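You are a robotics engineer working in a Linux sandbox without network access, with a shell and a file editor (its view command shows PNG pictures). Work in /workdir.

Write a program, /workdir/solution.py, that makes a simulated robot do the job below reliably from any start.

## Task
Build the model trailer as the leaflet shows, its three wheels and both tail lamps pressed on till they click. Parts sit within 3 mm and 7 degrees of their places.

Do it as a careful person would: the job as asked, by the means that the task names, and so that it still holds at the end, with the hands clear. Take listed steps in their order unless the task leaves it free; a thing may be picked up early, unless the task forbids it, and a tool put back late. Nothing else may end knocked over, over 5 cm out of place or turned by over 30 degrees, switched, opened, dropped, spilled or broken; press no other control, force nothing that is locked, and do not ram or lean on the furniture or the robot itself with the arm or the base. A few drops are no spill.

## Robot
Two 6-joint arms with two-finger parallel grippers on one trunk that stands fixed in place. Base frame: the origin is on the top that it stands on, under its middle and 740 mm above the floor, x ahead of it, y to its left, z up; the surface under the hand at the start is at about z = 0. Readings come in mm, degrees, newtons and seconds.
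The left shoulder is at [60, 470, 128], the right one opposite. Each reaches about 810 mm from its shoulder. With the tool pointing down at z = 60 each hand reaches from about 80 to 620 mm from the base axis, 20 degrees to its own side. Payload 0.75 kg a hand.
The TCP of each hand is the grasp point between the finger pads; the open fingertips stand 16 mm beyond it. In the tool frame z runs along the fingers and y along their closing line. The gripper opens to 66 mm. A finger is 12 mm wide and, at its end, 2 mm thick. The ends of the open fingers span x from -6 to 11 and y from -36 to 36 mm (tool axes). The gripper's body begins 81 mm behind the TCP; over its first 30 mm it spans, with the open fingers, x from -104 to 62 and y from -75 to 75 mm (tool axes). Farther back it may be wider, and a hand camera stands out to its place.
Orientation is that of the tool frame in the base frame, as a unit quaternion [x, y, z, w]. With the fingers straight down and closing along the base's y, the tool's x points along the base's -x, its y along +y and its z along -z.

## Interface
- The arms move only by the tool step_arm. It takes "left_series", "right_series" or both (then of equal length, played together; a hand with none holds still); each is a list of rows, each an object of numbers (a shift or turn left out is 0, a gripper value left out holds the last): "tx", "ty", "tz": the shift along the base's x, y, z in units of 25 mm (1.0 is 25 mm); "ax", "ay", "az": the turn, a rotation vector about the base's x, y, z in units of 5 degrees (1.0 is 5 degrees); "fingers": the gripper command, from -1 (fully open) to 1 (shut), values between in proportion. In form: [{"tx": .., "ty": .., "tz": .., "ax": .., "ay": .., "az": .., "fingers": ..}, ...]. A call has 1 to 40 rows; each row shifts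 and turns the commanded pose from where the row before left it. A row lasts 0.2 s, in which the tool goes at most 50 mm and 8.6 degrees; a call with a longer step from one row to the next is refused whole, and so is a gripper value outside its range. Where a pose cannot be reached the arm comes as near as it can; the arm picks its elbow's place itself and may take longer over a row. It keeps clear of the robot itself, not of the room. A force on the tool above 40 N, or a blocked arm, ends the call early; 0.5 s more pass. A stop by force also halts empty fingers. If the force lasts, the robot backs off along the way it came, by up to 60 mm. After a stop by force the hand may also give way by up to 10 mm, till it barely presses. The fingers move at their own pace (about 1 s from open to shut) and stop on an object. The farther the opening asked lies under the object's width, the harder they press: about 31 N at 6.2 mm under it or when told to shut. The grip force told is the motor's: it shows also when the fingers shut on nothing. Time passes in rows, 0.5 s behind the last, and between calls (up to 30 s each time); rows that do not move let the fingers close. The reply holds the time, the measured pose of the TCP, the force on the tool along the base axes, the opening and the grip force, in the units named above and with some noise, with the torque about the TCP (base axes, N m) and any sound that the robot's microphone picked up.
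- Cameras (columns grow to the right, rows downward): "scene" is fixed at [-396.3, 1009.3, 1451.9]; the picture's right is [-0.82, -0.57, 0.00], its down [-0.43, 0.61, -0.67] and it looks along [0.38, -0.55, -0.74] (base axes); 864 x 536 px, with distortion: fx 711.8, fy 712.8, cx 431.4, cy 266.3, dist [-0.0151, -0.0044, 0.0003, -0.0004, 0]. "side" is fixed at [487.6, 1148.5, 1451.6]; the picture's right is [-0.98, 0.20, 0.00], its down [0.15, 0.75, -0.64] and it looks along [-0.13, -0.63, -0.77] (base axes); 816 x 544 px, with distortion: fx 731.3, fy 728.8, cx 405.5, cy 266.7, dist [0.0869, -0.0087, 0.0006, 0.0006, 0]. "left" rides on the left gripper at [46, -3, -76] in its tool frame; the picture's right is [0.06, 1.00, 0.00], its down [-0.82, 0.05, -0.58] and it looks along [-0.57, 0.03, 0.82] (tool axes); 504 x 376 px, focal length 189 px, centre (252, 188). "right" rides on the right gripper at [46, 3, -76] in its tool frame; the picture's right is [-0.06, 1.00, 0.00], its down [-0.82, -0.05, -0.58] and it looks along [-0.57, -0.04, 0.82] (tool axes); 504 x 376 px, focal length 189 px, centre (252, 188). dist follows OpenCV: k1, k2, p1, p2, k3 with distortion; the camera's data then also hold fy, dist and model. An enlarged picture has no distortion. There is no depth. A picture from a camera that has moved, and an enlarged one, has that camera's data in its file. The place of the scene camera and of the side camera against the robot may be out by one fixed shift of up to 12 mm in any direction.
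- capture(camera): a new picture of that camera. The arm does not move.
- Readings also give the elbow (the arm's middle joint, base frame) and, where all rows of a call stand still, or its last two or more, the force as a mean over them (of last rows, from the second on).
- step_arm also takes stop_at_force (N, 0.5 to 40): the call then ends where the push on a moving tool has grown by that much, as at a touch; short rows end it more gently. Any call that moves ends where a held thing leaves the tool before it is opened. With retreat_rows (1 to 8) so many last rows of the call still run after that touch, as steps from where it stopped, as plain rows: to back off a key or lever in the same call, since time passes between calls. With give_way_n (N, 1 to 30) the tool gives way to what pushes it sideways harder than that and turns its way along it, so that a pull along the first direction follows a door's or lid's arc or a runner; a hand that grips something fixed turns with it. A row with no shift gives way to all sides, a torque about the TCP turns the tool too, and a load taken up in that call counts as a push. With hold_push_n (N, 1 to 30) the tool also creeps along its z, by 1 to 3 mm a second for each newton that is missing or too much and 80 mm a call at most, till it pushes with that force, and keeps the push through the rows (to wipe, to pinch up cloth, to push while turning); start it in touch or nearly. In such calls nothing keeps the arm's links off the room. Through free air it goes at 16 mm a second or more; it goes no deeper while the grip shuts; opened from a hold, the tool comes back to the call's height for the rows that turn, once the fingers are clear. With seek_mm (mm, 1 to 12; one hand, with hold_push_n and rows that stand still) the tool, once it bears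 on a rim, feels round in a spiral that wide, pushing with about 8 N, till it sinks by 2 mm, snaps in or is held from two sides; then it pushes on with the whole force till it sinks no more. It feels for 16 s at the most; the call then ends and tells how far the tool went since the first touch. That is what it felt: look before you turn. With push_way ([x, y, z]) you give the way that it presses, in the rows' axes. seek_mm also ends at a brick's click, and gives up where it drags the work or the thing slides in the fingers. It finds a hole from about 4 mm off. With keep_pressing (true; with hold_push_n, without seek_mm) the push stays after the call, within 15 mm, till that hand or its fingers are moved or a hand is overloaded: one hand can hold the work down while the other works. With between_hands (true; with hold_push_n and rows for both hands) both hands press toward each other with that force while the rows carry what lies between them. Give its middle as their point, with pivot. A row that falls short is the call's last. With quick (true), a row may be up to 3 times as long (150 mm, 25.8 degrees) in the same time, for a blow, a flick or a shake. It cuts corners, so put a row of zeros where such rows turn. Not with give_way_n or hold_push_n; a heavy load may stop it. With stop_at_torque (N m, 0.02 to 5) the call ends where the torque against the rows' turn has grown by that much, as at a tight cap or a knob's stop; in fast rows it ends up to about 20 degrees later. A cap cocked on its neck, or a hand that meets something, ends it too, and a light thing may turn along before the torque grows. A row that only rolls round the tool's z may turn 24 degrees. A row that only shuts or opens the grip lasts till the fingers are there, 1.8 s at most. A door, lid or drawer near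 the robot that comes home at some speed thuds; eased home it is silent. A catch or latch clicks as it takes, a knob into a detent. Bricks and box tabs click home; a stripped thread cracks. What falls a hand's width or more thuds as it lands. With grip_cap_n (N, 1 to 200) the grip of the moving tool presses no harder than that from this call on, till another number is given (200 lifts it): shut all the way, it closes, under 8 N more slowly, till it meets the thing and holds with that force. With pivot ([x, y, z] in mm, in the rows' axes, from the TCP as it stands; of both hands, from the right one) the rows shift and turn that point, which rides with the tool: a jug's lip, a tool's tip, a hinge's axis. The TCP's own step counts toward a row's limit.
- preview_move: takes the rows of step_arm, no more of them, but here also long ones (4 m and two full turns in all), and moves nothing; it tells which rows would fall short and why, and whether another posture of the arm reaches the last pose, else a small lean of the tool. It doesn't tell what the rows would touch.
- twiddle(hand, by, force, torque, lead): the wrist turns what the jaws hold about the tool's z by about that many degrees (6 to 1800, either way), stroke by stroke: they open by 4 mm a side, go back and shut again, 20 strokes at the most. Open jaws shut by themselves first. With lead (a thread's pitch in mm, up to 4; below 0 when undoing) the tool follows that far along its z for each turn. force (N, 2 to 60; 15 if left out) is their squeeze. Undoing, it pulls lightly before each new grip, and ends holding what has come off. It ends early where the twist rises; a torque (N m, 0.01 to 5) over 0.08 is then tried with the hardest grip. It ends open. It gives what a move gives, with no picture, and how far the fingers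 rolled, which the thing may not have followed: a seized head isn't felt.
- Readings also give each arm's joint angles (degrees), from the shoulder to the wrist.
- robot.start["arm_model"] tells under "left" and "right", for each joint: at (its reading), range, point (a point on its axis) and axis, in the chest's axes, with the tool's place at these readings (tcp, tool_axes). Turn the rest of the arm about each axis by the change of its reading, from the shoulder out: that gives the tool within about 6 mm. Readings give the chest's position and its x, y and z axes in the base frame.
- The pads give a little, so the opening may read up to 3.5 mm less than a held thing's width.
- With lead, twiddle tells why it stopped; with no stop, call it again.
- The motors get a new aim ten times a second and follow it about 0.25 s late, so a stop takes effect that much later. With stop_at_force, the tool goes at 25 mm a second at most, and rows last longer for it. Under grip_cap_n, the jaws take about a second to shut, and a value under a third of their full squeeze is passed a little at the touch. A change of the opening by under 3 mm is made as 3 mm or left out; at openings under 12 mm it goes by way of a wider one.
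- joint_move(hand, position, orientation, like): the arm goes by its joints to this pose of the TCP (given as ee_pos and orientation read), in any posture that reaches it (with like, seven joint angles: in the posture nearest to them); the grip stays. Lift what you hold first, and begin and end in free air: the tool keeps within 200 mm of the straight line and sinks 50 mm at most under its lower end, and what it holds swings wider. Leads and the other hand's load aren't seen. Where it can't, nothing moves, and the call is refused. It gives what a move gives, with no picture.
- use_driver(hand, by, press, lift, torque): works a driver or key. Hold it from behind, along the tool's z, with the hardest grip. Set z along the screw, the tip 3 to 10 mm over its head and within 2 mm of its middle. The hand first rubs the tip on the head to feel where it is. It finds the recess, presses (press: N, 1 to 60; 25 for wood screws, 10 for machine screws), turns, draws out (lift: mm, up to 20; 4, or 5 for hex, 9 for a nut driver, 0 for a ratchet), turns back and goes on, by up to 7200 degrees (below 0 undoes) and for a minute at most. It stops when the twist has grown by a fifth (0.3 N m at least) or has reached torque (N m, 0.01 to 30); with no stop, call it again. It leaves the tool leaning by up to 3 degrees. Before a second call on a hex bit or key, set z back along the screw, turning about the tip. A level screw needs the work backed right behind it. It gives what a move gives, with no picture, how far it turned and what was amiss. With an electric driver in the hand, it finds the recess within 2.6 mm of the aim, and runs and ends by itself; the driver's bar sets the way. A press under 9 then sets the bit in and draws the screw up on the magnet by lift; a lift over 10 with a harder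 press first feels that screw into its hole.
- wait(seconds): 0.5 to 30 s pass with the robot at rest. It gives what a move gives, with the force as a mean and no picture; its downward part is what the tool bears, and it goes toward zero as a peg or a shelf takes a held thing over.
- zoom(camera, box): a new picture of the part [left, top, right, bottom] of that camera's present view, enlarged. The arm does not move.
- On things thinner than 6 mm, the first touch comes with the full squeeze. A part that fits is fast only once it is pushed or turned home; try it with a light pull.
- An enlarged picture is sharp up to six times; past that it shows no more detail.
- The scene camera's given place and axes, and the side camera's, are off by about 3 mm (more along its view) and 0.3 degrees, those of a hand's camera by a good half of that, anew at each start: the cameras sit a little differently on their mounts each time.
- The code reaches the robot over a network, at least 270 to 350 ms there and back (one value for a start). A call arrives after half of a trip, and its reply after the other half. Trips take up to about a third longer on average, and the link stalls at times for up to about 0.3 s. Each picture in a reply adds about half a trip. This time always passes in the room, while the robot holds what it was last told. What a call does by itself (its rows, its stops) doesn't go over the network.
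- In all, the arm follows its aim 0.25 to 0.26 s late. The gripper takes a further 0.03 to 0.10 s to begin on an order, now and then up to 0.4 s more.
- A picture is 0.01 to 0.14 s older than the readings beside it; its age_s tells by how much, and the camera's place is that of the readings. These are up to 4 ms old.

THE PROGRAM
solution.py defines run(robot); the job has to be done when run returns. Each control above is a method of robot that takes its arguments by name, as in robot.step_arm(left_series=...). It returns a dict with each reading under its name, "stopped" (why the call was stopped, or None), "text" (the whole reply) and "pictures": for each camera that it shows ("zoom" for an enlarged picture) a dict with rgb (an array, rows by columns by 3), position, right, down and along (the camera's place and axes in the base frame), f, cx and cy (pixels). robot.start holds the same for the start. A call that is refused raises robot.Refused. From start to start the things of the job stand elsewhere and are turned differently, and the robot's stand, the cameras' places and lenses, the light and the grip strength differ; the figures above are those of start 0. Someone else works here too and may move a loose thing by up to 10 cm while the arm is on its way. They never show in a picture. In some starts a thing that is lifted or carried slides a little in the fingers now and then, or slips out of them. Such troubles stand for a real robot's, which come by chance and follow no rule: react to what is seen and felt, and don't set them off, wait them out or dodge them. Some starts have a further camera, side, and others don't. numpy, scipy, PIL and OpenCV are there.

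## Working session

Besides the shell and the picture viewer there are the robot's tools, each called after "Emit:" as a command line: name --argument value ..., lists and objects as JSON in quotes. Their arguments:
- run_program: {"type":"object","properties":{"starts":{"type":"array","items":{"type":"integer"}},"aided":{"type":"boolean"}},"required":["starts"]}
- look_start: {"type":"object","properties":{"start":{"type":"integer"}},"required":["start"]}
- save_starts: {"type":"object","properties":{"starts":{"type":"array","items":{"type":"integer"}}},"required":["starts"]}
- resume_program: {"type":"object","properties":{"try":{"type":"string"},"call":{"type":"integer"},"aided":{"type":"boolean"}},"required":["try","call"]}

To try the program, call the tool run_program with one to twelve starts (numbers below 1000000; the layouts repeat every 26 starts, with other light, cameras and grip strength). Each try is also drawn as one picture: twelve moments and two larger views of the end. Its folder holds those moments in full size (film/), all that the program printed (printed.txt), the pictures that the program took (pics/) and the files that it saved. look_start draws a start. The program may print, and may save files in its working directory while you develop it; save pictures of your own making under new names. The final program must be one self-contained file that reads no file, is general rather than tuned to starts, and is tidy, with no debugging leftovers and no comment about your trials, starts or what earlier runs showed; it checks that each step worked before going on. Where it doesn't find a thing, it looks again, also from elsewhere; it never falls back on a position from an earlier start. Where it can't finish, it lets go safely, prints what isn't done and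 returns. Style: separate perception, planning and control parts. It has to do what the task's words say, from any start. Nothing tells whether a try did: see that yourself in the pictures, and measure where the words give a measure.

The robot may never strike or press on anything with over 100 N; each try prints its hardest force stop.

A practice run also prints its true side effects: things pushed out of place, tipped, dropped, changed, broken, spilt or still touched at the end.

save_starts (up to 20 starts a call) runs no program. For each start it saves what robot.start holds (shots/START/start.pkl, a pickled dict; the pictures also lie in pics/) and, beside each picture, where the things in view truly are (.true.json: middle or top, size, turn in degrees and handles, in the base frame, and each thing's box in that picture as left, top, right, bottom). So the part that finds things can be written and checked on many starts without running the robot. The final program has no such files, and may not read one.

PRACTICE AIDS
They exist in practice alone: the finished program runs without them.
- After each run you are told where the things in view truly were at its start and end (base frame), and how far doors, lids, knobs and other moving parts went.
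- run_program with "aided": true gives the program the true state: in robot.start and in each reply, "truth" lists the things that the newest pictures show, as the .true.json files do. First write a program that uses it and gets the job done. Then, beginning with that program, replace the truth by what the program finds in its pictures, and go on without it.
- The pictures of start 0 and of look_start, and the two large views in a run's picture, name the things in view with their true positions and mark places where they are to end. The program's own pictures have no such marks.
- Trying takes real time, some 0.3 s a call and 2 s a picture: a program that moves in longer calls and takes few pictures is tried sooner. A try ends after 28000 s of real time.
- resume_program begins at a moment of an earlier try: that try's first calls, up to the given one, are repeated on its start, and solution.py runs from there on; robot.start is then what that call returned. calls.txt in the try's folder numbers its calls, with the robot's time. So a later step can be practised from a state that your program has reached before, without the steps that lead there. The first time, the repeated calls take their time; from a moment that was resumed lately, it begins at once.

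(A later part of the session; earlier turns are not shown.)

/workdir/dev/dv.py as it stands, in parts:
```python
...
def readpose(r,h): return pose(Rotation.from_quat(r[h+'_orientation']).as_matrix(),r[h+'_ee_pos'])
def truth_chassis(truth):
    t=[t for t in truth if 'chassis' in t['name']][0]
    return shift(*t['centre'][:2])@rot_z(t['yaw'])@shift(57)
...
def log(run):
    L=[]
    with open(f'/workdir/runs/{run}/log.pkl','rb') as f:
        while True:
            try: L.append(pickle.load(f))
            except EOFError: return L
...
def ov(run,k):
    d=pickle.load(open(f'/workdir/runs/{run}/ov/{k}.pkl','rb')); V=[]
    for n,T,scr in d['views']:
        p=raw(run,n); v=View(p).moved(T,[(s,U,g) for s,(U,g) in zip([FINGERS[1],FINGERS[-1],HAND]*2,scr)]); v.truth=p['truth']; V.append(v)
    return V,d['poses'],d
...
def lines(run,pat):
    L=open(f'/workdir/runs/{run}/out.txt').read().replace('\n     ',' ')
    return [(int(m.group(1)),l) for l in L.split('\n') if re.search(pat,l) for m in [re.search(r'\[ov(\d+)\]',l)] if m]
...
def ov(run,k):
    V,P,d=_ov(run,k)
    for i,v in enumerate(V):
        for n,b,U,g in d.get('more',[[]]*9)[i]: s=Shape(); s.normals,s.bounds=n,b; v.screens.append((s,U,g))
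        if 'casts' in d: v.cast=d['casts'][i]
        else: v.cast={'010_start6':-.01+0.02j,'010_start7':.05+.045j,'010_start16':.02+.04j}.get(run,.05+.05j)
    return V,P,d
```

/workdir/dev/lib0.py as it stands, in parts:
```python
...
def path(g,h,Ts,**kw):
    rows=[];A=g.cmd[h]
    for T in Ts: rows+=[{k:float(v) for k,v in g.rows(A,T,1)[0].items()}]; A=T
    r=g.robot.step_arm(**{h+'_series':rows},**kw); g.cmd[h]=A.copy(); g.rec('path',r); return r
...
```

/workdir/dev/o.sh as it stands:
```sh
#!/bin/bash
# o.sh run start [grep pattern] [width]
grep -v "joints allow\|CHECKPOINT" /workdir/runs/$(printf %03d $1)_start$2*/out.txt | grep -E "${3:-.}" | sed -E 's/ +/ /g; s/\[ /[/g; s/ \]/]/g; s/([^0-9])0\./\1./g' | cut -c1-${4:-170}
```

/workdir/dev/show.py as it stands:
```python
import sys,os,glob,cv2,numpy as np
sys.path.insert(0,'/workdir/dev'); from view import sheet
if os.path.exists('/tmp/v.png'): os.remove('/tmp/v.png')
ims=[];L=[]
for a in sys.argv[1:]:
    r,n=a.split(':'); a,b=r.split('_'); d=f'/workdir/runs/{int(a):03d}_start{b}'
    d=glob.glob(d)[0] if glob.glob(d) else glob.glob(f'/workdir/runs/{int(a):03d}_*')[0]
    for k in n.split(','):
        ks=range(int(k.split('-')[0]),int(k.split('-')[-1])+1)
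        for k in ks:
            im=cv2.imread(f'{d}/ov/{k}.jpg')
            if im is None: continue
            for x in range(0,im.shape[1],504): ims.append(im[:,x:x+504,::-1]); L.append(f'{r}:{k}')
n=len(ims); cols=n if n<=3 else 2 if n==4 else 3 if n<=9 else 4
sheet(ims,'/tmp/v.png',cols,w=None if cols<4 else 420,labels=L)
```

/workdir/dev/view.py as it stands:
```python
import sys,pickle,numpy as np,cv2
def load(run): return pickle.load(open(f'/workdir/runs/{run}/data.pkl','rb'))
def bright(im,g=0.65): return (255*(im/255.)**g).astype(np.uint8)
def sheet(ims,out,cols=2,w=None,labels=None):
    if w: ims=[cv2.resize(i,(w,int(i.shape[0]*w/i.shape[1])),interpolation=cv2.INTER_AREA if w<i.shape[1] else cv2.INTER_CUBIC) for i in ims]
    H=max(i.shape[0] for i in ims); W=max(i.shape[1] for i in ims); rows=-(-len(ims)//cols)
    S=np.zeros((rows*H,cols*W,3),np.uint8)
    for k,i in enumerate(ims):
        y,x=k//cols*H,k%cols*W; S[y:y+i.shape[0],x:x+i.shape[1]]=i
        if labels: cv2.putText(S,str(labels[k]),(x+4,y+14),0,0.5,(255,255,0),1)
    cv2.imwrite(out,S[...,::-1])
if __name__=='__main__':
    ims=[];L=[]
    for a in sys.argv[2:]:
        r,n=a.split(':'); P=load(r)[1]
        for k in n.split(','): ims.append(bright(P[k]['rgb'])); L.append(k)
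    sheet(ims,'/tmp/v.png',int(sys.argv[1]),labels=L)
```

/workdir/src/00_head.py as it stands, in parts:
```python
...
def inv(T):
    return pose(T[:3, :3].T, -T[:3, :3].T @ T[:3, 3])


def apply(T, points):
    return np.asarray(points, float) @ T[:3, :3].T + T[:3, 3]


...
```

View /tmp/v.png

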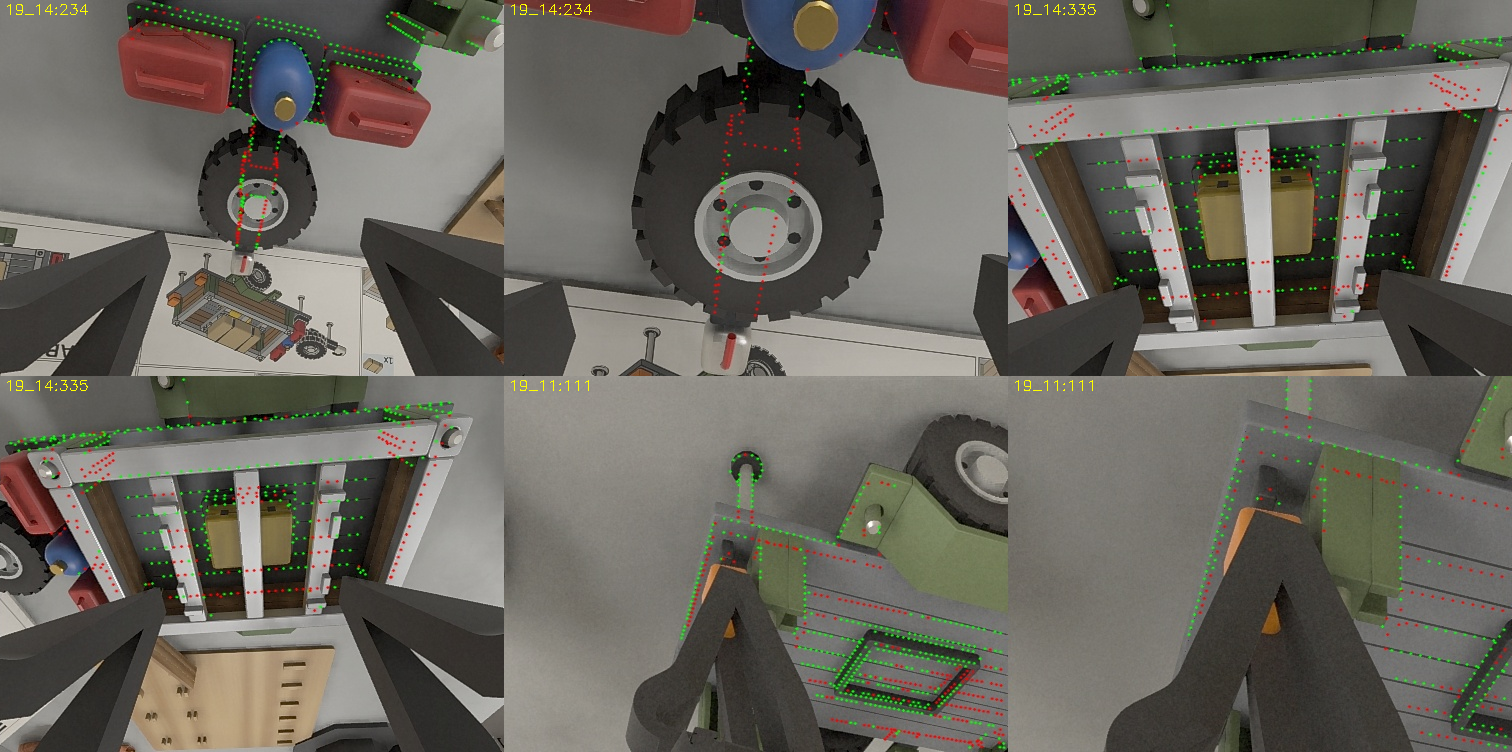

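```bash
cd /workdir && python - <<'E'
import os,glob,numpy as np
for s in (3,8,11,14):
    fs=sorted(glob.glob(f'runs/019_start{s}/raw/*.pkl'),key=lambda f:int(os.path.basename(f)[:-4]))
    t=np.array([os.path.getmtime(f) for f in fs]); d=np.diff(t)
    print(s,len(fs),round(t[-1]-t[0]),np.percentile(d,[5,25,50,75,95]).round(1), round(t[0])%100000)
E
for s in 3 8 11; do echo == $s; dev/o.sh 19 $s "DONE|TROUBLE|=== plan|TEXT|bring|missing" 170 | awk '!seen[substr($0,index($0,"s ")+2,60)]++' | head -48; done; du -sh runs; df -h /workdir | tail -1
```

```text
3 681 2766 [ 0.9  1.2  2.1  4.8 12.8] 79327
8 668 2460 [ 0.8  1.   1.2  3.2 14.8] 79327
11 836 3710 [ 0.8  1.1  1.6  4.5 17.9] 79327
14 1012 4246 [ 0.8  1.1  1.5  3.6 15. ] 79328
== 3
#138 294s missing {'long board': 2, 'short board': 1}
#138 294s bring right 35 [.26 . -.97] 42 [225. 22. 10.] 180.00
#154 340s === plan wheel left wheel left 36.23 20 [-1. . .] [-68. 17. 100. -. 63. 114.]
#213 431s === plan wheel right wheel left 36.72 20 [-1. . .] [-72. 44. 54. -. 82. -72.]
#279 542s TEXT None heard: snap, snap
#299 560s DONE left wheel True
#299 560s === plan mudguard left mudguard left 38.44 24 [. . -1.] [-67. 18. 96. -. 67. -66.]
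#343 628s === plan mudguard right mudguard left 37.91 24 [. . -1.] [-72. 43. 54. -. 84. -71.]
#347 640s TROUBLE the mudguard is not where it was seen
#359 662s === plan mudguard right mudguard left 36.86 24 [.26 . -.97] [-79. 39. 63. 15. 77. 99.]
#414 746s DONE left mudguard True
#414 746s === plan tail lamp left tail lamp right 32.90 18 [-.13 . -.99] [86. 39. 63. -11. 76. 90.]
#504 863s TROUBLE the left tail lamp is not in its place
#513 887s === plan tail lamp left tail lamp right 32.04 18 [.26 . -.97] [77. 42. 59. 11. 82. 79.]
#519 903s TEXT None right hand out of reach, approached as far as the arm can: row 7 (row 7: the arm would meet the robot's body; short by 3.0 mm and .0 degrees)
#520 905s TROUBLE the grip missed the tail lamp
#529 926s DONE left tail lamp False
#529 926s === plan tool chest tool chest right 38.78 44 [. . -1.] [73. 36. 67. -4. 76. -13.]
#576 986s TROUBLE joint_move was refused: it found no way there; nothing moved
#581 986s DONE tool chest False
#587 1009s === plan jerry can left jerry can right 36.85 14 [. -.26 -.97] [62. 40. 60. 4. 66. -26.]
#636 1078s === plan gas bottle gas bottle right 38.01 20 [. . -1.] [63. 45. 50. -4. 84. -23.]
#670 1134s DONE left jerry can False
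#676 1158s === plan wheel spare wheel left 30.34 52.40 [.61 . -.79] [-63. 25. 95. 37. 33. 123.]
#750 1261s TEXT None heard: snap
#780 1302s TROUBLE the spare wheel did not click
#819 1390s DONE spare wheel False
#899 1559s TROUBLE no long board was found
#992 1763s DONE left side board False
#992 1763s === plan short board front end board left 28.05 4 [.61 . -.79] [-54. 20. 101. -41. 36. 68.]
#996 1773s TROUBLE the short board is not where it was seen
#1093 1993s TROUBLE no short board was found
#1099 2009s DONE front end board False
#1099 2009s === plan roof rack roof rack right 38.92 10 [. -.13 -.99] [72. 29. 74. -1. 68. -15.]
#1153 2079s DONE roof rack True
#1153 2079s === plan tent case tent case right 38.29 50 [. . -1.] [72. 34. 64. -4. 81. 76.]
#1211 2165s TROUBLE the chassis was not seen
#1217 2183s DONE tent case True
== 8
#79 162s missing {}
#79 162s bring right 51 [. . -1.] 7 [225. 22. 10.] 180.00
#94 194s === plan wheel left wheel left 36.34 20 [-1. . .] [-68. 17. 101. -2. 61. 111.]
#137 261s === plan wheel right wheel left 36.70 20 [-1. . .] [-72. 42. 58. -2. 79. -73.]
#203 361s TEXT None heard: snap, snap
#223 378s DONE left wheel True
#223 378s === plan mudguard left mudguard left 38.41 24 [.13 . -.99] [-63. 19. 95. -9. 68. -61.]
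#227 392s TROUBLE the mudguard is not where it was seen
#236 413s === plan mudguard left mudguard left 38.39 24 [. . -1.] [-66. 16. 98. -2. 64. -67.]
#278 478s === plan mudguard right mudguard left 38.49 24 [. . -1.] [-72. 40. 59. -2. 80. -73.]
#322 541s DONE left mudguard True
#322 541s === plan tail lamp left tail lamp right 24.72 18 [.61 . -.79] [69. 49. 51. 36. 92. -111.]
#324 557s TEXT None right hand out of reach, approached as far as the arm can: row 30 (row 30: the arm would meet the robot's body; short by 16.0 mm and .0 degrees)
#325 557s TROUBLE joint_move was refused: it found no way there; nothing moved
#334 577s === plan tail lamp left tail lamp right 24.73 18 [.61 . -.79] [69. 49. 51. 36. 92. -111.]
#346 608s DONE left tail lamp False
#346 608s === plan tool chest tool chest right 38.56 44 [. . -1.] [72. 36. 66. 1. 76. -17.]
#390 667s DONE tool chest True
#390 667s === plan jerry can left jerry can right 35.14 14 [. -.38 -.92] [59. 34. 71. 14. 54. 145.]
#445 742s === plan gas bottle gas bottle right 36.63 20 [.26 . -.97] [56. 38. 63. 15. 70. 115.]
#515 834s TROUBLE no grasp takes the right jerry can to its place
#526 914s DONE left jerry can False
#526 914s === plan wheel spare wheel left 26.39 52.40 [-.61 . -.79] [-62. 23. 99. 37. 30. 118.]
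#530 930s TROUBLE the wheel lies otherwise than it seemed
#539 952s === plan wheel spare wheel left 28.36 52.40 [.61 . -.79] [-62. 23. 98. 37. 30. 118.]
#552 991s DONE spare wheel False
#552 991s === plan long board left side board left 38.27 4 [. . -1.] [-67. 20. 91. -2. 68. -67.]
#632 1083s === plan long board left side board left 38.24 4 [. . -1.] [-66. 20. 91. -2. 68. -67.]
#763 1234s TROUBLE the left side board would not go in
#890 1387s DONE left side board False
#896 1408s === plan short board front end board left 38.70 4 [. . -1.] [-61. 34. 68. -2. 77. 28.]
#955 1478s === plan short board rear end board left 39.36 4 [. . -1.] [-78. 24. 85. -2. 70. 11.]
#1004 1544s DONE front end board False
#1010 1564s === plan roof rack roof rack right 39.46 10 [. . -1.] [72. 36. 63. 1. 79. -17.]
#1024 1587s DONE roof rack False
#1030 1609s === plan tent case tent case right 38.39 50 [. . -1.] [71. 34. 62. 1. 82. 73.]
#1085 1684s TROUBLE the chassis was not seen
#1091 1702s === plan tent case tent case left 38.78 50 [. . -1.] [-68. 26. 76. -2. 77. -70.]
#1145 1763s TROUBLE the tent case is not in its place
#1151 1781s DONE tent case False
== 11
#89 185s missing {}
#89 185s bring right 51 [. . -1.] 13 [225. 22. 10.] 180.00
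#104 219s === plan wheel left wheel left 36.37 20 [-1. . .] [-69. 17. 101. 3. 63. 108.]
#108 236s TROUBLE the wheel is not where it was seen
#117 257s === plan wheel left wheel left 36.33 20 [-1. . .] [-69. 17. 101. 3. 63. 108.]
#160 321s === plan wheel right wheel left 36.57 20 [-1. . .] [-73. 43. 57. 3. 81. -77.]
#223 419s TEXT None heard: snap
#246 439s DONE left wheel True
#246 439s === plan mudguard left mudguard left 38.54 24 [. . -1.] [-68. 18. 98. 3. 67. -71.]
#295 505s === plan mudguard right mudguard left 38.32 24 [. . -1.] [-73. 42. 57. 3. 83. -76.]
#344 572s DONE left mudguard True
#344 572s === plan tail lamp left tail lamp right 33.02 18 [-.13 . -.99] [84. 39. 62. -6. 78. 86.]
#383 638s TROUBLE the chassis was not seen
#489 769s TROUBLE the left tail lamp would not go in
#495 784s DONE left tail lamp False
#501 803s === plan tool chest tool chest right 38.79 44 [. . -1.] [71. 35. 68. 2. 77. -17.]
#550 868s DONE tool chest True
#550 868s === plan jerry can left jerry can right 36.92 29 [.26 . -.97] [67. 45. 49. -12. 81. 70.]
#594 932s === plan jerry can right jerry can right 38.56 29 [.13 . -.99] [56. 40. 58. 8. 86. 57.]
#643 999s === plan gas bottle gas bottle right 38.34 20 [.13 . -.99] [60. 37. 64. 3. 72. -14.]
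#697 1075s DONE left jerry can True
#701 1086s === plan wheel None left 32.21 52.40 [.71 . .71] [-53. -5. 156. -105. 28. -45.]
#713 1150s === plan wheel spare wheel right 32.53 52.40 [.79 . -.61] [39. 49. 59. 55. 81. 72.]
#723 1185s TEXT None right hand out of reach, approached as far as the arm can: row 7 (row 7: the arm would meet the other arm; short by 10.0 mm and 4.0 degrees)
#724 1185s TROUBLE joint_move was refused: it found no way there; nothing moved
#728 1185s DONE spare wheel False
#731 1195s TROUBLE step_arm was refused: row 1 steps farther than a row can; nothing moved
#743 1231s === plan long board left side board left 38.25 4 [. . -1.] [-68. 22. 88. 3. 71. -69.]
#792 1295s === plan long board left side board left 38.22 4 [. . -1.] [-68. 22. 88. 3. 71. -69.]
#933 1451s TROUBLE the left side board would not go in
#939 1465s DONE left side board False
#945 1484s === plan short board front end board left 38.63 4 [. . -1.] [-63. 37. 64. 3. 81. 26.]
#996 1540s DONE front end board False
#1002 1563s === plan roof rack roof rack right 39.46 10 [. . -1.] [71. 34. 65. 2. 81. -18.]
#1079 1670s DONE roof rack True
#1079 1670s === plan tent case tent case right 38.11 50 [. . -1.] [71. 33. 64. 2. 83. 72.]
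#1221 1892s TROUBLE the tent case would not go in
#1364 2120s DONE tent case False
3.2G	runs
/dev/vda        252G  4.7G   77G   6% /
```

```bash
cd /workdir && for s in 3 8 11 14; do echo == $s; dev/o.sh 19 $s "refit|not where|otherwise" 130 | grep -B1 "TROUBLE" | grep -v "^--" | grep refit; done; for s in 3 8 11 14; do echo == $s; dev/o.sh 19 $s "" 130 | grep -B1 REFUSED | grep -v "^--\|REFUSED\|TROUBLE"; done
```

```text
== 3
#347 640s refit mudguard .00 [3.8 2.65 -.93 .01 .01 .83] [ov124]
#996 1773s refit short board .51 [9.89 6.51 -11.5 -3.73 2.12 -5.48] [ov307]
== 8
#227 392s refit mudguard .01 [-1.63 -12.08 -.36 -.02 -. 4.63] [ov78]
#530 930s refit wheel .83 [-1.29 -.36 .87 -.5 89.52 -155.06] [ov132]
#543 970s refit wheel 1.02 [1.75 .6 .35 .26 -39.69 174.47] [ov134]
== 11
#108 236s refit wheel .02 [-1.16 -.34 .01 -. -. -5.04] [ov56]
== 14
#136 296s refit wheel .02 [.53 -.64 -.09 . . -3.45] [ov65]
== 3
#575 986s gauge .86 off [.3 .48 .11 .14 -.09 .08] inhand [. .06 .04 -.02 .07 .02] [.94 .89] moved [.03 -.02 .02] cams [.07 .86 .31
#666 1134s ENTER gas bottle 0 sunk 2.62 [-.01 .21 .01]
== 8
#324 557s TEXT None right hand out of reach, approached as far as the arm can: row 30 (row 30: the arm would meet the robot's body
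#336 588s TEXT None right hand out of reach, approached as far as the arm can: row 22 (row 22: the arm would meet the robot's body
#995 1526s ENTER rear end board 0 sunk 1.12 [.12 -.14 -.03]
#1017 1580s gripped 8.90 10 miss [.71 .41 .26 .11 -.39 .16] moved [-.09 -.32 -.61 -.12 -.12 .11]
== 11
#723 1185s TEXT None right hand out of reach, approached as far as the arm can: row 7 (row 7: the arm would meet the other arm; sh
#730 1195s TEXT None right hand out of reach, approached as far as the arm can: row 17 (row 17: the arm is stretched; short by 15.
#991 1540s gauge .76 off [3.14 -.52 .59 -.3 1.08 .14] inhand [-3.93 -.14 . .3 .88 .01] [.83 .9] moved [-.02 -.03 -.] cams [.2 .36 
== 14
```

```bash
cd /workdir && python dev/show.py 19_3:124,307 19_8:78,132 19_11:56 19_14:65; for s in 3 8 11 14; do echo == $s; dev/o.sh 19 $s "found (wheel|mudg)" 100 | cut -c1-75; done
```

```text
== 3
#65 144s found wheel 1.04 [286.44 344.16 32.01] [1. . -.] [ov32]
#66 144s found wheel 1.03 [285.74 258.92 32.] [1. . -.] [ov33]
#67 144s found wheel 1.05 [284.94 173.7 31.9] [1. . -.] [ov34]
#68 144s found mudguard .83 [206.61 284.29 9.93] [. -. 1.] [ov35]
#76 164s found mudguard .77 [350.85 322.48 15.2] [. -. 1.] [ov41]
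#359 662s found mudguard .91 [173.28 341.8 9.21] [. . 1.] [ov126]
== 8
#54 118s found wheel .98 [180.79 342.76 32.35] [1. . .] [ov25]
#55 118s found wheel 1.00 [180.31 257.37 32.29] [1. -. .] [ov26]
#56 118s found mudguard .90 [106.93 223.24 12.93] [.07 . 1.] [ov27]
#57 118s found mudguard .88 [245.29 320.95 15.36] [. . 1.] [ov28]
#73 152s found wheel .92 [179.5 171.94 32.23] [1. -. -.] [ov42]
#278 478s found mudguard .87 [273.85 237.07 15.51] [-. . 1.] [ov87]
== 11
#63 136s found wheel 1.01 [290.03 341.21 32.1] [1. . -.] [ov30]
#64 136s found wheel 1.03 [289.66 255.94 32.11] [1. . .] [ov31]
#65 136s found wheel 1.02 [289.15 170.59 31.99] [1. . .] [ov32]
#66 136s found mudguard .81 [189.65 239.59 9.14] [. -. 1.] [ov33]
#79 166s found mudguard .76 [354.56 319.28 15.42] [. -. 1.] [ov44]
#701 1086s found wheel 1.11 [355.44 161.51 29.54] [-. -. -1.] [ov169]
== 14
#61 126s found wheel 1.03 [185.1 393.96 32.27] [1. . .] [ov29]
#62 126s found wheel 1.03 [184.8 308.65 32.22] [1. . .] [ov30]
#63 126s found wheel 1.07 [184.37 223.33 32.09] [1. . -.] [ov31]
#64 126s found mudguard .93 [98.78 259.08 11.9] [.05 -.06 1.] [ov32]
#65 126s found mudguard .89 [250.14 372.14 15.12] [. . 1.] [ov33]
#958 1329s found wheel 1.11 [269.02 214.48 21.65] [-. . -1.] [ov221]
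```

View /tmp/v.png

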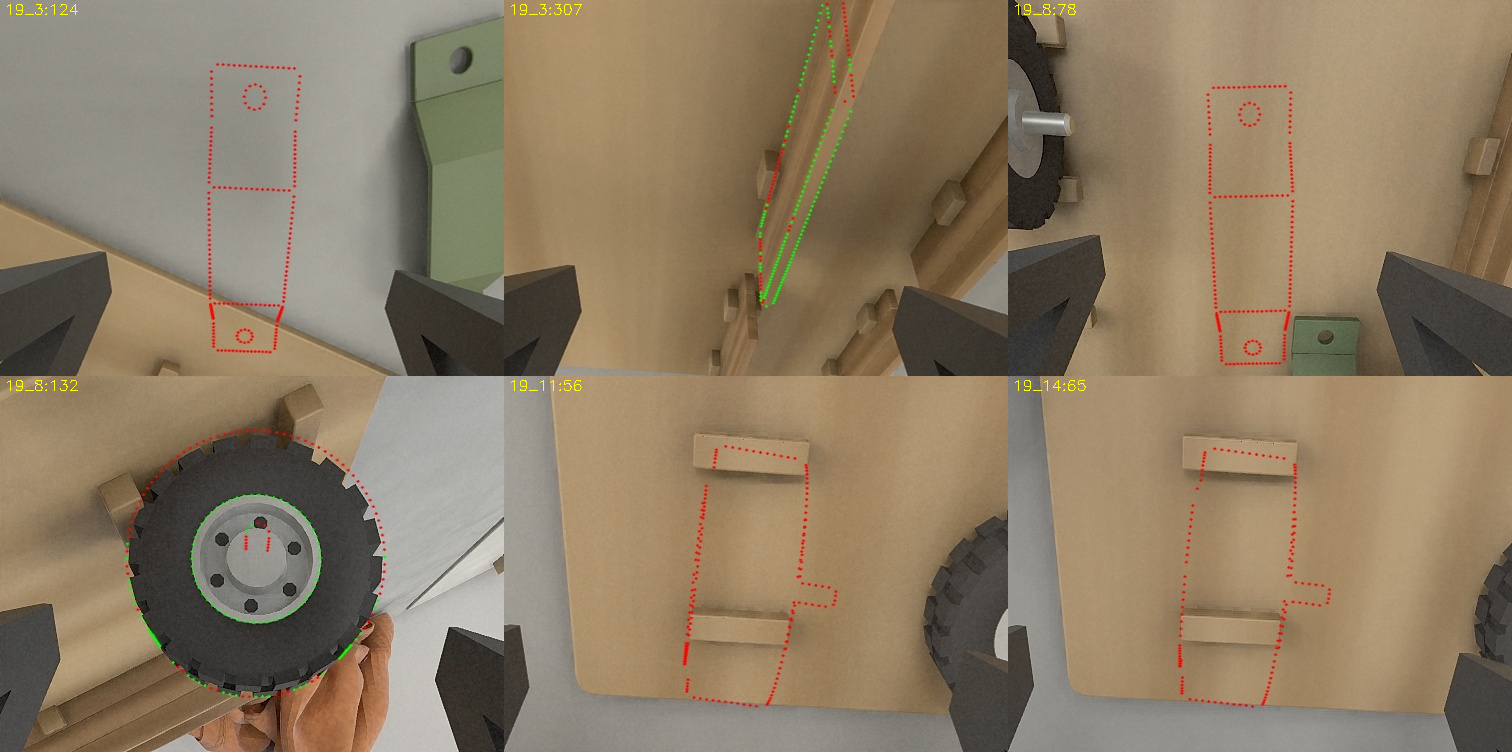

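```bash
cd /workdir && cat > /tmp/a.py <<'E'
exec(open('/workdir/dev/dv.py').read())
for run,ns in (('019_start3',(519,)),('019_start8',(324,336)),('019_start11',(723,)),('019_start3',(571,662)),('019_start8',(991,1017)),('019_start11',(987,))):
    L={l[0]:l for l in log(run)}
    for n in ns:
        m=max(k for k in L if k<=n); r=L[m][3]
        for h in ('left','right'):
            T=readpose(r,h); print(run,m,h,T[:3,3].round(),'z',T[:3,2],'x',T[:3,0],np.round(r[h+'_joint angles']))
E
python /tmp/a.py; for s in 8 11; do dev/o.sh 19 $s "inspect.*(board|tent|rack)|ENTER tent|found tail|found jerry" 130 | head -14; done;  dev/o.sh 19 3 "found tail|found jerry|found gas" 130
```

```text
019_start3 519 left [119. 173. 196.] z [ 0.13 -0.67 -0.73] x [-0.1   0.72 -0.68] [ 78. -36.   0. 138.   1.  35.  -4.]
019_start3 519 right [ 209. -426.   38.] z [-0.03 -0.27 -0.96] x [-0.34 -0.9   0.27] [ 32. -18.   0. 151. -15.  59. -29.]
019_start8 324 left [117. 174. 201.] z [ 0.12 -0.7  -0.7 ] x [-0.17  0.68 -0.71] [ 78. -37.   0. 139.   3.  33.  -1.]
019_start8 324 right [ 183. -405.  106.] z [ 0.01 -0.58 -0.82] x [ 0.01  0.82 -0.58] [ 56. -18.   0. 141. -19.  87. 153.]
019_start8 336 left [117. 175. 202.] z [ 0.12 -0.7  -0.7 ] x [-0.17  0.69 -0.71] [ 78. -37.   0. 139.   3.  33.  -1.]
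019_start8 336 right [ 181. -406.  105.] z [ 0.   -0.58 -0.82] x [ 0.01  0.81 -0.58] [ 56. -18.   0. 141. -19.  87. 153.]
019_start11 723 left [298. 103. 205.] z [ 0.39 -0.56 -0.73] x [-0.42  0.6  -0.68] [ 58.  -9.   0. 115.  -3.  31.   5.]
019_start11 723 right [161. 165. 141.] z [-0.06  0.59 -0.81] x [-0.09 -0.81 -0.58] [ 78.  38.   0.  57.  13.  51. -14.]
019_start3 571 left [183. 131. 196.] z [ 0.23 -0.64 -0.73] x [-0.21  0.7  -0.68] [ 70. -23.   0. 130.  -0.  30.  -2.]
019_start3 571 right [225.  24.  70.] z [ 0.07  0.01 -1.  ] x [-0.05 -1.   -0.01] [ 73.  35.   0.  68.  -4.  75. -14.]
019_start3 662 left [267. 116. 201.] z [ 0.34 -0.6  -0.72] x [-0.34  0.64 -0.69] [ 60. -14.   0. 121.   1.  29.  -3.]
019_start3 662 right [324.  19.  86.] z [ 0.07 -0.01 -1.  ] x [-0.07 -1.    0.  ] [ 63.  44.   0.  49.  -4.  85. -23.]
019_start8 991 left [153.  15. 110.] z [-0.01  0.01 -1.  ] x [-0.02  1.    0.01] [ 78.  24.   0.  80.   1.  77. -11.]
019_start8 991 right [127. -93. 204.] z [ 0.12  0.71 -0.69] x [-0.15 -0.67 -0.72] [ 80. -20.   0. 128.   2.  26.   0.]
019_start8 1017 left [189. 134. 230.] z [ 0.24 -0.67 -0.7 ] x [-0.29  0.64 -0.71] [ 68. -26.   0. 126.   3.  35.  -1.]
019_start8 1017 right [ 367. -378.   30.] z [ 0.03  0.02 -1.  ] x [-1.    0.02 -0.03] [ 17.   5.   0. 125.   0.  48.  17.]
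019_start11 987 left [303.  16.  73.] z [ 0.04  0.05 -1.  ] x [-0.01  1.    0.04] [ 63.  36.   0.  66.  -4.  79. -26.]
019_start11 987 right [247. -96. 194.] z [ 0.29  0.61 -0.73] x [-0.33 -0.65 -0.68] [ 63. -12.   0. 120.   2.  29.  -2.]
#43 102s found tail lamp .96 [182.75 -437.95 13.48] [. . 1.] [ov15]
#44 102s found tail lamp .99 [183.37 -484.27 21.5] [. -. 1.] [ov16]
#46 102s found jerry can .75 [120.68 -267.35 7.22] [1. -. .] [ov18]
#47 102s found jerry can .96 [97.38 -326.49 19.7] [-. . 1.] [ov19]
#632 1083s inspect left side board .78 off [.41 -2.3 .29 -3.83 .01 -.11] [.81 .87] moved [-.22 -.5 .03] cams [.25 .12 .45 .09] [ov
#955 1478s inspect front end board .82 off [.34 .17 .13 -.02 -.13 .12] [.77 .89] moved [.21 .53 -.08] cams [-.24 -.62 .46 .1] [ov2
#1071 1668s ENTER tent case 0 sunk 7.71 [-.02 .03 -.]
#1131 1749s ENTER tent case 0 sunk 3.36 [.4 .03 -.03]
#1145 1763s inspect tent case .41 off [.65 -11.85 -14.3 .35 -1.17 .11] [.63 .61] moved [.07 .07 -.02] cams [-.28 .47 .77 .13] [ov2
#52 117s found tail lamp .85 [202.15 -490.16 7.54] [-. -. 1.] [ov20]
#53 117s found tail lamp .93 [269.93 -438.68 13.5] [. . 1.] [ov21]
#55 117s found jerry can .89 [194.61 -347.85 25.78] [. -. 1.] [ov23]
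#56 117s found jerry can .90 [269.64 -333.4 33.78] [. . 1.] [ov24]
#792 1295s inspect left side board .82 off [.04 -2.42 .26 -4.29 .01 -.03] [.8 .85] moved [-.01 -.26 .02] cams [-.64 -.14 .25 .01] 
#1109 1725s ENTER tent case 0 sunk 1.48 [.21 .84 -.14]
#1135 1764s ENTER tent case 1 sunk -.70 [.09 .04 -.]
#1151 1790s ENTER tent case 2 sunk -3.00 [.17 -.01 -.14]
#1177 1828s ENTER tent case 3 sunk 2.37 [-.3 .8 .11]
#1203 1864s ENTER tent case 4 sunk -1.77 [-.01 .09 .01]
#1219 1884s ENTER tent case 5 sunk 2.47 [-.09 .09 .21]
#1262 1954s ENTER tent case 0 sunk .20 [-.01 .45 .01]
#1288 1991s ENTER tent case 1 sunk .35 [-.01 .29 .02]
#1314 2031s ENTER tent case 2 sunk .95 [.03 .15 .04]
#53 122s found tail lamp .95 [255.58 -487.64 13.56] [. . 1.] [ov21]
#54 122s found tail lamp .83 [193.62 -437.74 8.39] [-.13 -.03 .99] [ov22]
#56 122s found jerry can 1.01 [194.52 -275.03 7.66] [1. .01 .03] [ov24]
#57 122s found jerry can .83 [260.76 -282.21 25.82] [-. . 1.] [ov25]
#58 122s found gas bottle 1.18 [189.21 -305.6 25.] [-. . 1.] [ov26]
#822 1394s found tail lamp .83 [101.78 156.86 7.29] [.99 .07 .12] [ov210]
```

```bash
cd /workdir && dev/o.sh 19 11 "" 175 | awk -F'[# ]' '$2>=1079 && $2<=1135' | grep -v align | cut -c1-175;  dev/o.sh 19 11 "" 275 | awk -F'[# ]' '$2>=1079 && $2<=1135' | grep -o "ov[0-9]*\]" | tr '\n' ' '; python dev/show.py 19_14:251 19_11:239,241
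```

```text
#1079 1670s track left .78 497 [-.01 -1.24 -1. -.89 -.2 .04] [ov233]
#1079 1670s DONE roof rack True
#1079 1670s === plan tent case tent case right 38.11 50 [. . -1.] [71. 33. 64. 2. 83. 72.]
#1083 1683s refit tent case .85 [-.42 -.48 -.2 .18 .05 .01] [ov234]
#1086 1690s gripped 48.80 50 miss [.57 -.53 .16 -.05 -.09 -.45] moved [-.11 -.09 -.9 . . .01]
#1090 1700s track left .75 440 [-.09 -.44 -1.28 -.94 -.23 -.03] [ov235]
#1094 1700s gauge .58 off [1.58 3.75 21.52 -1.59 .43 .1] inhand [.94 .24 .43 -.1 -.18 .16] [.76 .8] moved [-.1 -.29 .03] cams [-.27 .75 .16 .] [ov236]
#1099 1708s gauge .65 off [.06 1.01 7.48 -.8 -.56 -.3] inhand [.11 -.02 -.39 -.2 .38 -.11] [.75 .74] moved [-.08 -.01 .] cams [-.3 .26 -.14 .25] [ov237]
#1104 1714s gauge .73 off [-.29 .09 4.92 1.6 -.45 -.06] inhand [-.17 1.47 .74 2.42 -.29 .11] [.74 .65] moved [-.24 .65 -.14] cams [.3 1.1 -.83 .2] [ov238]
#1109 1725s gauge .65 off [.24 2.07 3.52 1.89 -.56 .12] inhand [-.02 -1.72 -.39 -.56 -. .27] [.74 .64] moved [.21 .84 -.14] cams [.55 .57 -.88 .2] [ov239]
#1109 1725s ENTER tent case 0 sunk 1.48 [.21 .84 -.14]
#1115 1733s gauge .71 off [.03 1.43 10.2 -.62 -.23 .34] inhand [.15 .07 -.16 -.82 -.21 -.35] [.73 .68] moved [.07 -.19 .02] cams [.56 -.17 -.37 .28] [ov240]
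#1120 1739s gauge .68 off [-.57 .3 10.7 -2.53 -.08 -.2] inhand [-.01 .07 -.02 -.54 -.27 -.01] [.73 .68] moved [-.05 .04 .02] cams [.49 -.96 -.57 .46] [ov241]
#1125 1746s gauge .68 off [.74 .52 8.67 -1.94 -.52 .12] inhand [.01 .05 -.13 -.13 .63 .04] [.73 .69] moved [-.05 -.12 -.02] cams [.4 -.61 -.77 .27] [ov242]
#1130 1752s gauge .70 off [-.01 .8 7.67 -1.46 .07 -.19] inhand [.02 -.05 .07 .13 -.51 -.04] [.73 .68] moved [.06 -.02 -.02] cams [.13 -.14 -.7 .27] [ov243]
#1135 1764s gauge .66 off [.01 1.36 5.7 -1.53 -.26 -.04] inhand [-.1 .05 -.03 -.21 .26 .07] [.74 .63] moved [.09 .04 -.] cams [.7 1.88 -.67 .28] [ov244]
#1135 1764s ENTER tent case 1 sunk -.70 [.09 .04 -.]
ov233] ov234] ov235] ov236] ov237] ov238] ov239] ov240] ov241] ov242] ov243] ov244] 
```

View /tmp/v.png

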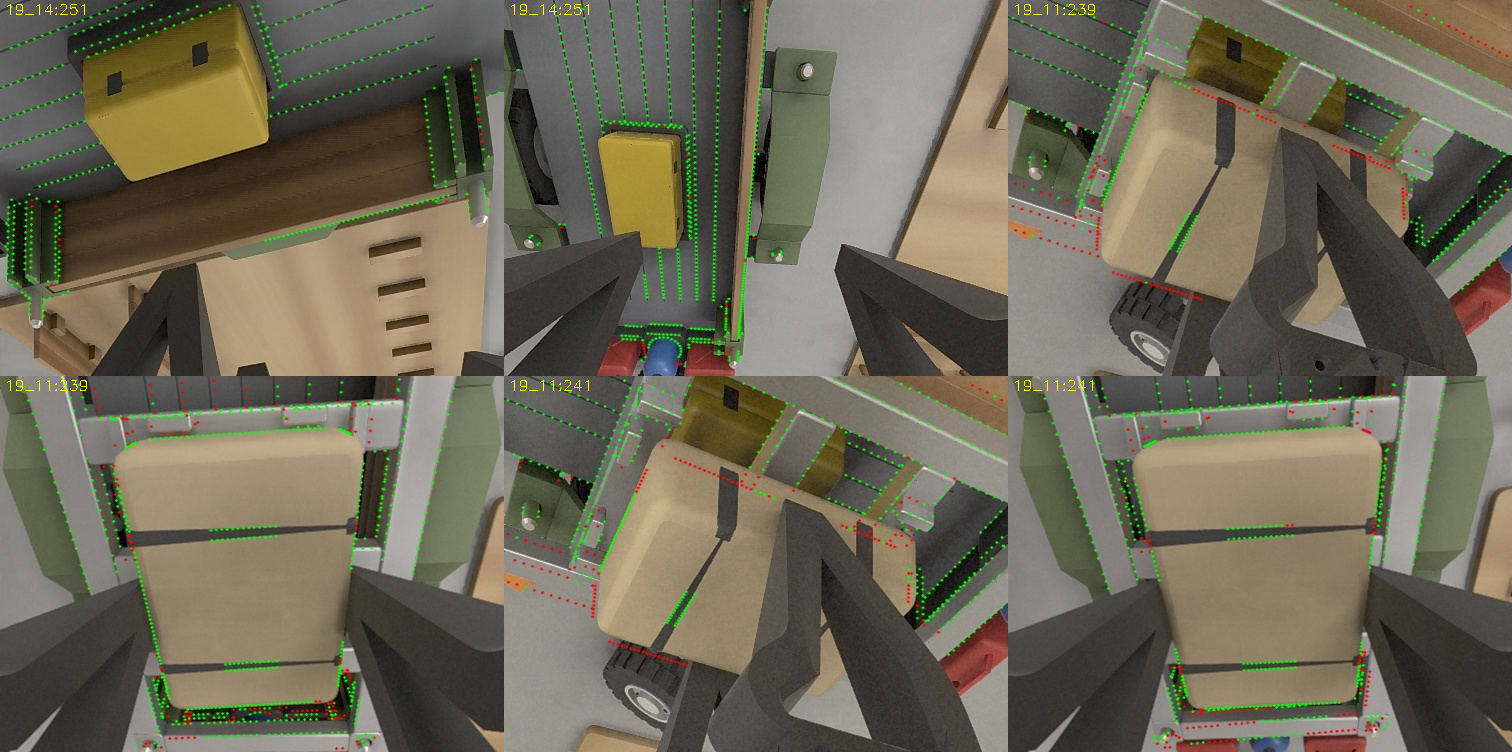

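```bash
cd /workdir && cat src/10_shape.py | sed -n 1,155p | grep -v '^\s*$' | head -150; cat > /tmp/a.py <<'E'
exec(open('/workdir/dev/dv.py').read())
for run in ('019_start11','019_start14'):
  L=lines(run,'gauge')
  for k,l in (L[-5:] if '14' in run else [x for x in L if 236<=x[0]<=244]):
    V,P,d=ov(run,k); tr={t['name']:t for v in V for t in (v.truth or [])}
    C=truth_chassis(list(tr.values()))
    t=tr['roof tent case']; r=tr['roof rack']
    print(k,'true',apply(inv(C),t['centre']),'fit',apply(P[1],(0,0,10)),'rack',apply(inv(C),r['centre']))
print(t,r)
E
python /tmp/a.py
```

```text
# =============================================================================
# Shapes: convex solids, which hide things and collide, and points on their edges
# =============================================================================
CORNER, LIMB, GROOVE, PAINT = range(4)
OWN, ANY, DARKER, LIGHTER, STEEL = range(5)
SLABS = 5
FAR = 1e4
class Shape:
    """A rigid thing. Each solid is the cut of five slabs; each edge point holds its
    place, its tangent, the normals of its two faces, its rounding, its kind, its weight and
    its tint, which tells the colour inside the edge. A smooth thing shows no creases; clarity
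    tells how well the edges show as against those of a plain box."""
    def __init__(self, spacing=2., smooth=False, clarity=1.):
        self.spacing, self.smooth, self.clarity, self.tint = spacing, smooth, clarity, OWN
        self.colour = self.telltale = None
        self.edges = np.zeros((0, 16))
        self.normals = np.zeros((0, SLABS, 3))
        self.bounds = np.zeros((0, SLABS, 2))
    def solid(self, normals, bounds, T=np.eye(4)):
        spare = SLABS - len(normals)
        normals = np.array(list(normals) + [Z] * spare, float) @ T[:3, :3].T
        bounds = np.array(list(bounds) + [(-FAR, FAR)] * spare, float)
        self.normals = np.concatenate([self.normals, [normals]])
        self.bounds = np.concatenate([self.bounds, [bounds + (normals @ T[:3, 3])[:, None]]])
    def points(self, places, tangents, faces_a, faces_b, rounding, kind, T, weight=1.):
        count = len(places)
        axes = [np.broadcast_to(v, (count, 3)) @ T[:3, :3].T for v in (tangents, faces_a, faces_b)]
        rows = np.hstack([apply(T, places), *axes, np.tile([rounding, kind, weight, self.tint], (count, 1))])
        self.edges = np.vstack([self.edges, rows])
    def line(self, a, b, face_a, face_b, rounding=0., kind=CORNER, T=np.eye(4), weight=1.):
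        a, b = np.array(a, float), np.array(b, float)
        count = max(1, int(round(norm(b - a) / self.spacing - 0.6)))
        places = a + (np.arange(count)[:, None] + 1) / (count + 1) * (b - a)
        if kind == CORNER:
            places = places - rounding * (np.array(face_a) + face_b)
        self.points(places, unit(b - a), face_a, face_b, rounding, kind, T, weight)
    def box_edges(self, lo, hi, rounding=0.5, skip="", T=np.eye(4), weight=1.):
        """The edges of a box, but for those of the faces named in skip, as in "-z +x"."""
        ends = np.array([lo, hi], float)
        for along in range(3):
            i, j = (along + 1) % 3, (along + 2) % 3
            for si, sj in itertools.product((0, 1), repeat=2):
                if "-+"[si] + "xyz"[i] in skip or "-+"[sj] + "xyz"[j] in skip:
                    continue
                a, b = ends[0] + rounding, ends[1] - rounding
                a[i] = b[i] = ends[si, i]
                a[j] = b[j] = ends[sj, j]
                self.line(a, b, np.eye(3)[i] * (2 * si - 1), np.eye(3)[j] * (2 * sj - 1),
                          rounding, T=T, weight=weight)
    def block(self, lo, hi, T=np.eye(4)):
        self.solid(np.eye(3), zip(lo, hi), T)
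    def box(self, lo, hi, rounding=0.5, skip="", T=np.eye(4), weight=1.):
        self.block(lo, hi, T)
        self.box_edges(lo, hi, rounding, skip, T, weight)
    def pocket(self, outer, inner, z0, z1, T=np.eye(4)):
        """Four walls round a rectangle; outer and inner are half sizes."""
        (ox, oy), (ix, iy) = outer, inner
        self.box_edges((-ox, -oy, z0), (ox, oy, z1), 0.7, T=T)
        for half in (T, T @ rot_z(180)):
            self.block((ix, -oy, z0), (ox, oy, z1), half)
            self.block((-ox, iy, z0), (ox, oy, z1), half)
            for z, face, rounding in ((z1, Z, 0.5), (z0 + 0.1, -Z, 0.3)):
                self.line((ix, -iy, z), (ix, iy, z), face, -X, rounding, T=half)
                self.line((-ix, iy, z), (ix, iy, z), face, -Y, rounding, T=half)
    def ring(self, radius, z, face=1, wall=1, rounding=0., kind=CORNER, T=np.eye(4), weight=1.):
        """A circle round z between a flat face (1 up, -1 down) and a wall (1 outer, -1 inner)."""
        count = max(10, int(2 * np.pi * radius / self.spacing))
        angles = np.arange(count) * 2 * np.pi / count
        out = np.stack([np.cos(angles), np.sin(angles), 0 * angles], 1)
        places = out * (radius - wall * rounding) + Z * (z - face * rounding)
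        second = face * Z if kind == PAINT else wall * out
        self.points(places, np.cross(face * Z, out), face * Z, second, rounding, kind, T, weight)
    def drum(self, radius, z0, z1, T=np.eye(4)):
        sides = [rot_z(45 * k)[:3, 0] for k in range(4)]
        self.solid(sides + [Z], [(-0.93 * radius, 0.93 * radius)] * 4 + [(z0, z1)], T)
    def rod(self, radius, z0, z1, T=np.eye(4), weight=1.):
        """A cylinder round z, with its two outlines."""
        self.drum(radius, z0, z1, T)
        for a, b in ((z0, z1), (z1, z0)):
            self.line(Z * a, Z * b, X, Y, radius, LIMB, T, weight)
    def add(self, other, T=np.eye(4), edges=True):
        R = T[:3, :3]
        for normals, bounds in zip(other.normals, other.bounds):
            self.solid(normals, bounds, T)
        if edges:
            e = other.edges
            moved = [apply(T, e[:, :3])] + [e[:, k:k + 3] @ R.T for k in (3, 6, 9)] + [e[:, 12:]]
            self.edges = np.vstack([self.edges, np.hstack(moved)])
        return self
    def surface(self):
        """The places of the edge points on the surface."""
        e = self.edges[self.edges[:, 13] == CORNER]
        return e[:, :3] + e[:, 12:13] * (e[:, 6:9] + e[:, 9:12])
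    def outline(self, eye):
        """The edge points that face an eye: their rows, places and outward directions."""
        e = self.edges
        place, tangent, a, b, kind = e[:, :3], e[:, 3:6], e[:, 6:9], e[:, 9:12], e[:, 13]
        rounding = e[:, 12:13]
        to_eye = eye - place
        sight = unit(to_eye)
        see_a, see_b = (a * sight).sum(1) > 0.03, (b * sight).sum(1) > 0.03
        out = unit(np.cross(tangent, sight))
        limb = kind == LIMB
        out[(kind == CORNER) & ((out * (a + b)).sum(1) < 0)] *= -1
        across = to_eye - tangent * (to_eye * tangent).sum(1, keepdims=True)
        sine = np.minimum(rounding / np.linalg.norm(across, axis=1, keepdims=True), 0.9)
        grazing = np.sqrt(1 - sine ** 2) * out + sine * unit(across)
        crease = see_a & see_b & ~limb
        places = place + rounding * np.where(crease[:, None], unit(a + b), grazing)
        blurred = crease & (kind == CORNER) & self.smooth
        blurred |= (kind == PAINT) & ((a * sight).sum(1) < 0.3)
        rows = np.flatnonzero((see_a | see_b | limb) & ~blurred & (np.abs((tangent * sight).sum(1)) < 0.97))
        return rows, places[rows], out[rows], crease[rows]
    def hides(self, eye, points, grow=0., slack=0.4):
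        """Whether a solid, grown by so much, lies between the eye and each point."""
        if not len(points) or not len(self.normals):
            return np.zeros(len(points), bool)
        rays = (points - eye).astype(np.float32)
        limit = 1 - slack / np.linalg.norm(rays, axis=1)
        enter = np.zeros((len(self.normals), len(rays)), np.float32)
        leave = np.tile(limit, (len(self.normals), 1))
        for k in range(SLABS):
            normals = self.normals[:, k]
            rate = normals.astype(np.float32) @ rays.T
            rate[np.abs(rate) < 1e-6] = 1e-6
            lo, hi = ((self.bounds[:, k, side] + g - normals @ eye).astype(np.float32)[:, None] / rate
                      for side, g in ((0, -grow), (1, grow)))
            enter = np.maximum(enter, np.minimum(lo, hi))
            leave = np.minimum(leave, np.maximum(lo, hi))
        return (enter < leave).any(0)
    def clearance(self, points):
        """About how far each point lies outside the shape; below 0 inside."""
        along = np.einsum("mkc,nc->nmk", self.normals, points)
        return np.maximum(self.bounds[..., 0] - along, along - self.bounds[..., 1]).max(2).min(1)
236 true [  0.93   3.02 116.  ] fit [  1.65   4.02 118.51] rack [ 0.    0.99 85.  ]
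237 true [ -0.93  -1.04 101.  ] fit [ -0.04   1.15 104.48] rack [ 0.    0.99 85.  ]
238 true [ -0.89  -2.04 100.  ] fit [ -0.36  -0.19 101.91] rack [ 0.07 -1.01 85.  ]
239 true [-0.93 -1.04 97.  ] fit [  0.14   1.74 100.51] rack [-0.93 -1.04 85.  ]
240 true [ -0.89  -2.04 104.  ] fit [ -0.01   1.54 107.19] rack [-0.93 -1.04 85.  ]
241 true [ -0.82  -4.04 104.  ] fit [ -0.58   0.74 107.69] rack [-0.93 -1.04 85.  ]
242 true [ -0.86  -3.04 102.  ] fit [  0.65   0.86 105.66] rack [-0.93 -1.04 85.  ]
243 true [ -0.86  -3.04 101.  ] fit [ -0.     1.05 104.67] rack [-0.93 -1.04 85.  ]
244 true [ -1.89  -2.08 100.  ] fit [ -0.03   1.62 102.69] rack [-0.93 -1.04 85.  ]
340 true [ -1.01  -0.98 102.  ] fit [ -0.39  -0.74 103.2 ] rack [ 0.01  0.01 85.  ]
341 true [ -0.99   0.02 101.  ] fit [ -0.09  -0.62 102.33] rack [ 0.01  0.01 85.  ]
342 true [-0.99  0.02 97.  ] fit [-0.18 -0.3  97.72] rack [-0.99  0.02 85.  ]
343 true [-0.99  0.02 97.  ] fit [ 0.03  0.07 98.03] rack [-0.99  0.02 85.  ]
344 true [-0.99  0.02 97.  ] fit [ 0.03  0.07 98.01] rack [-0.99  0.02 85.  ]
{'name': 'roof tent case', 'centre': [227.0, 24.0, 97.0], 'size': [70.0, 50.0, 20.0], 'yaw': -179.0, 'tilt': 2, 'foot_top_z': [86.0, 108.0]} {'name': 'roof rack', 'centre': [227.0, 24.0, 85.0], 'size': [162.0, 98.0, 13.0], 'yaw': 1.0, 'tilt': 0, 'foot_top_z': [78.0, 91.0]}
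```

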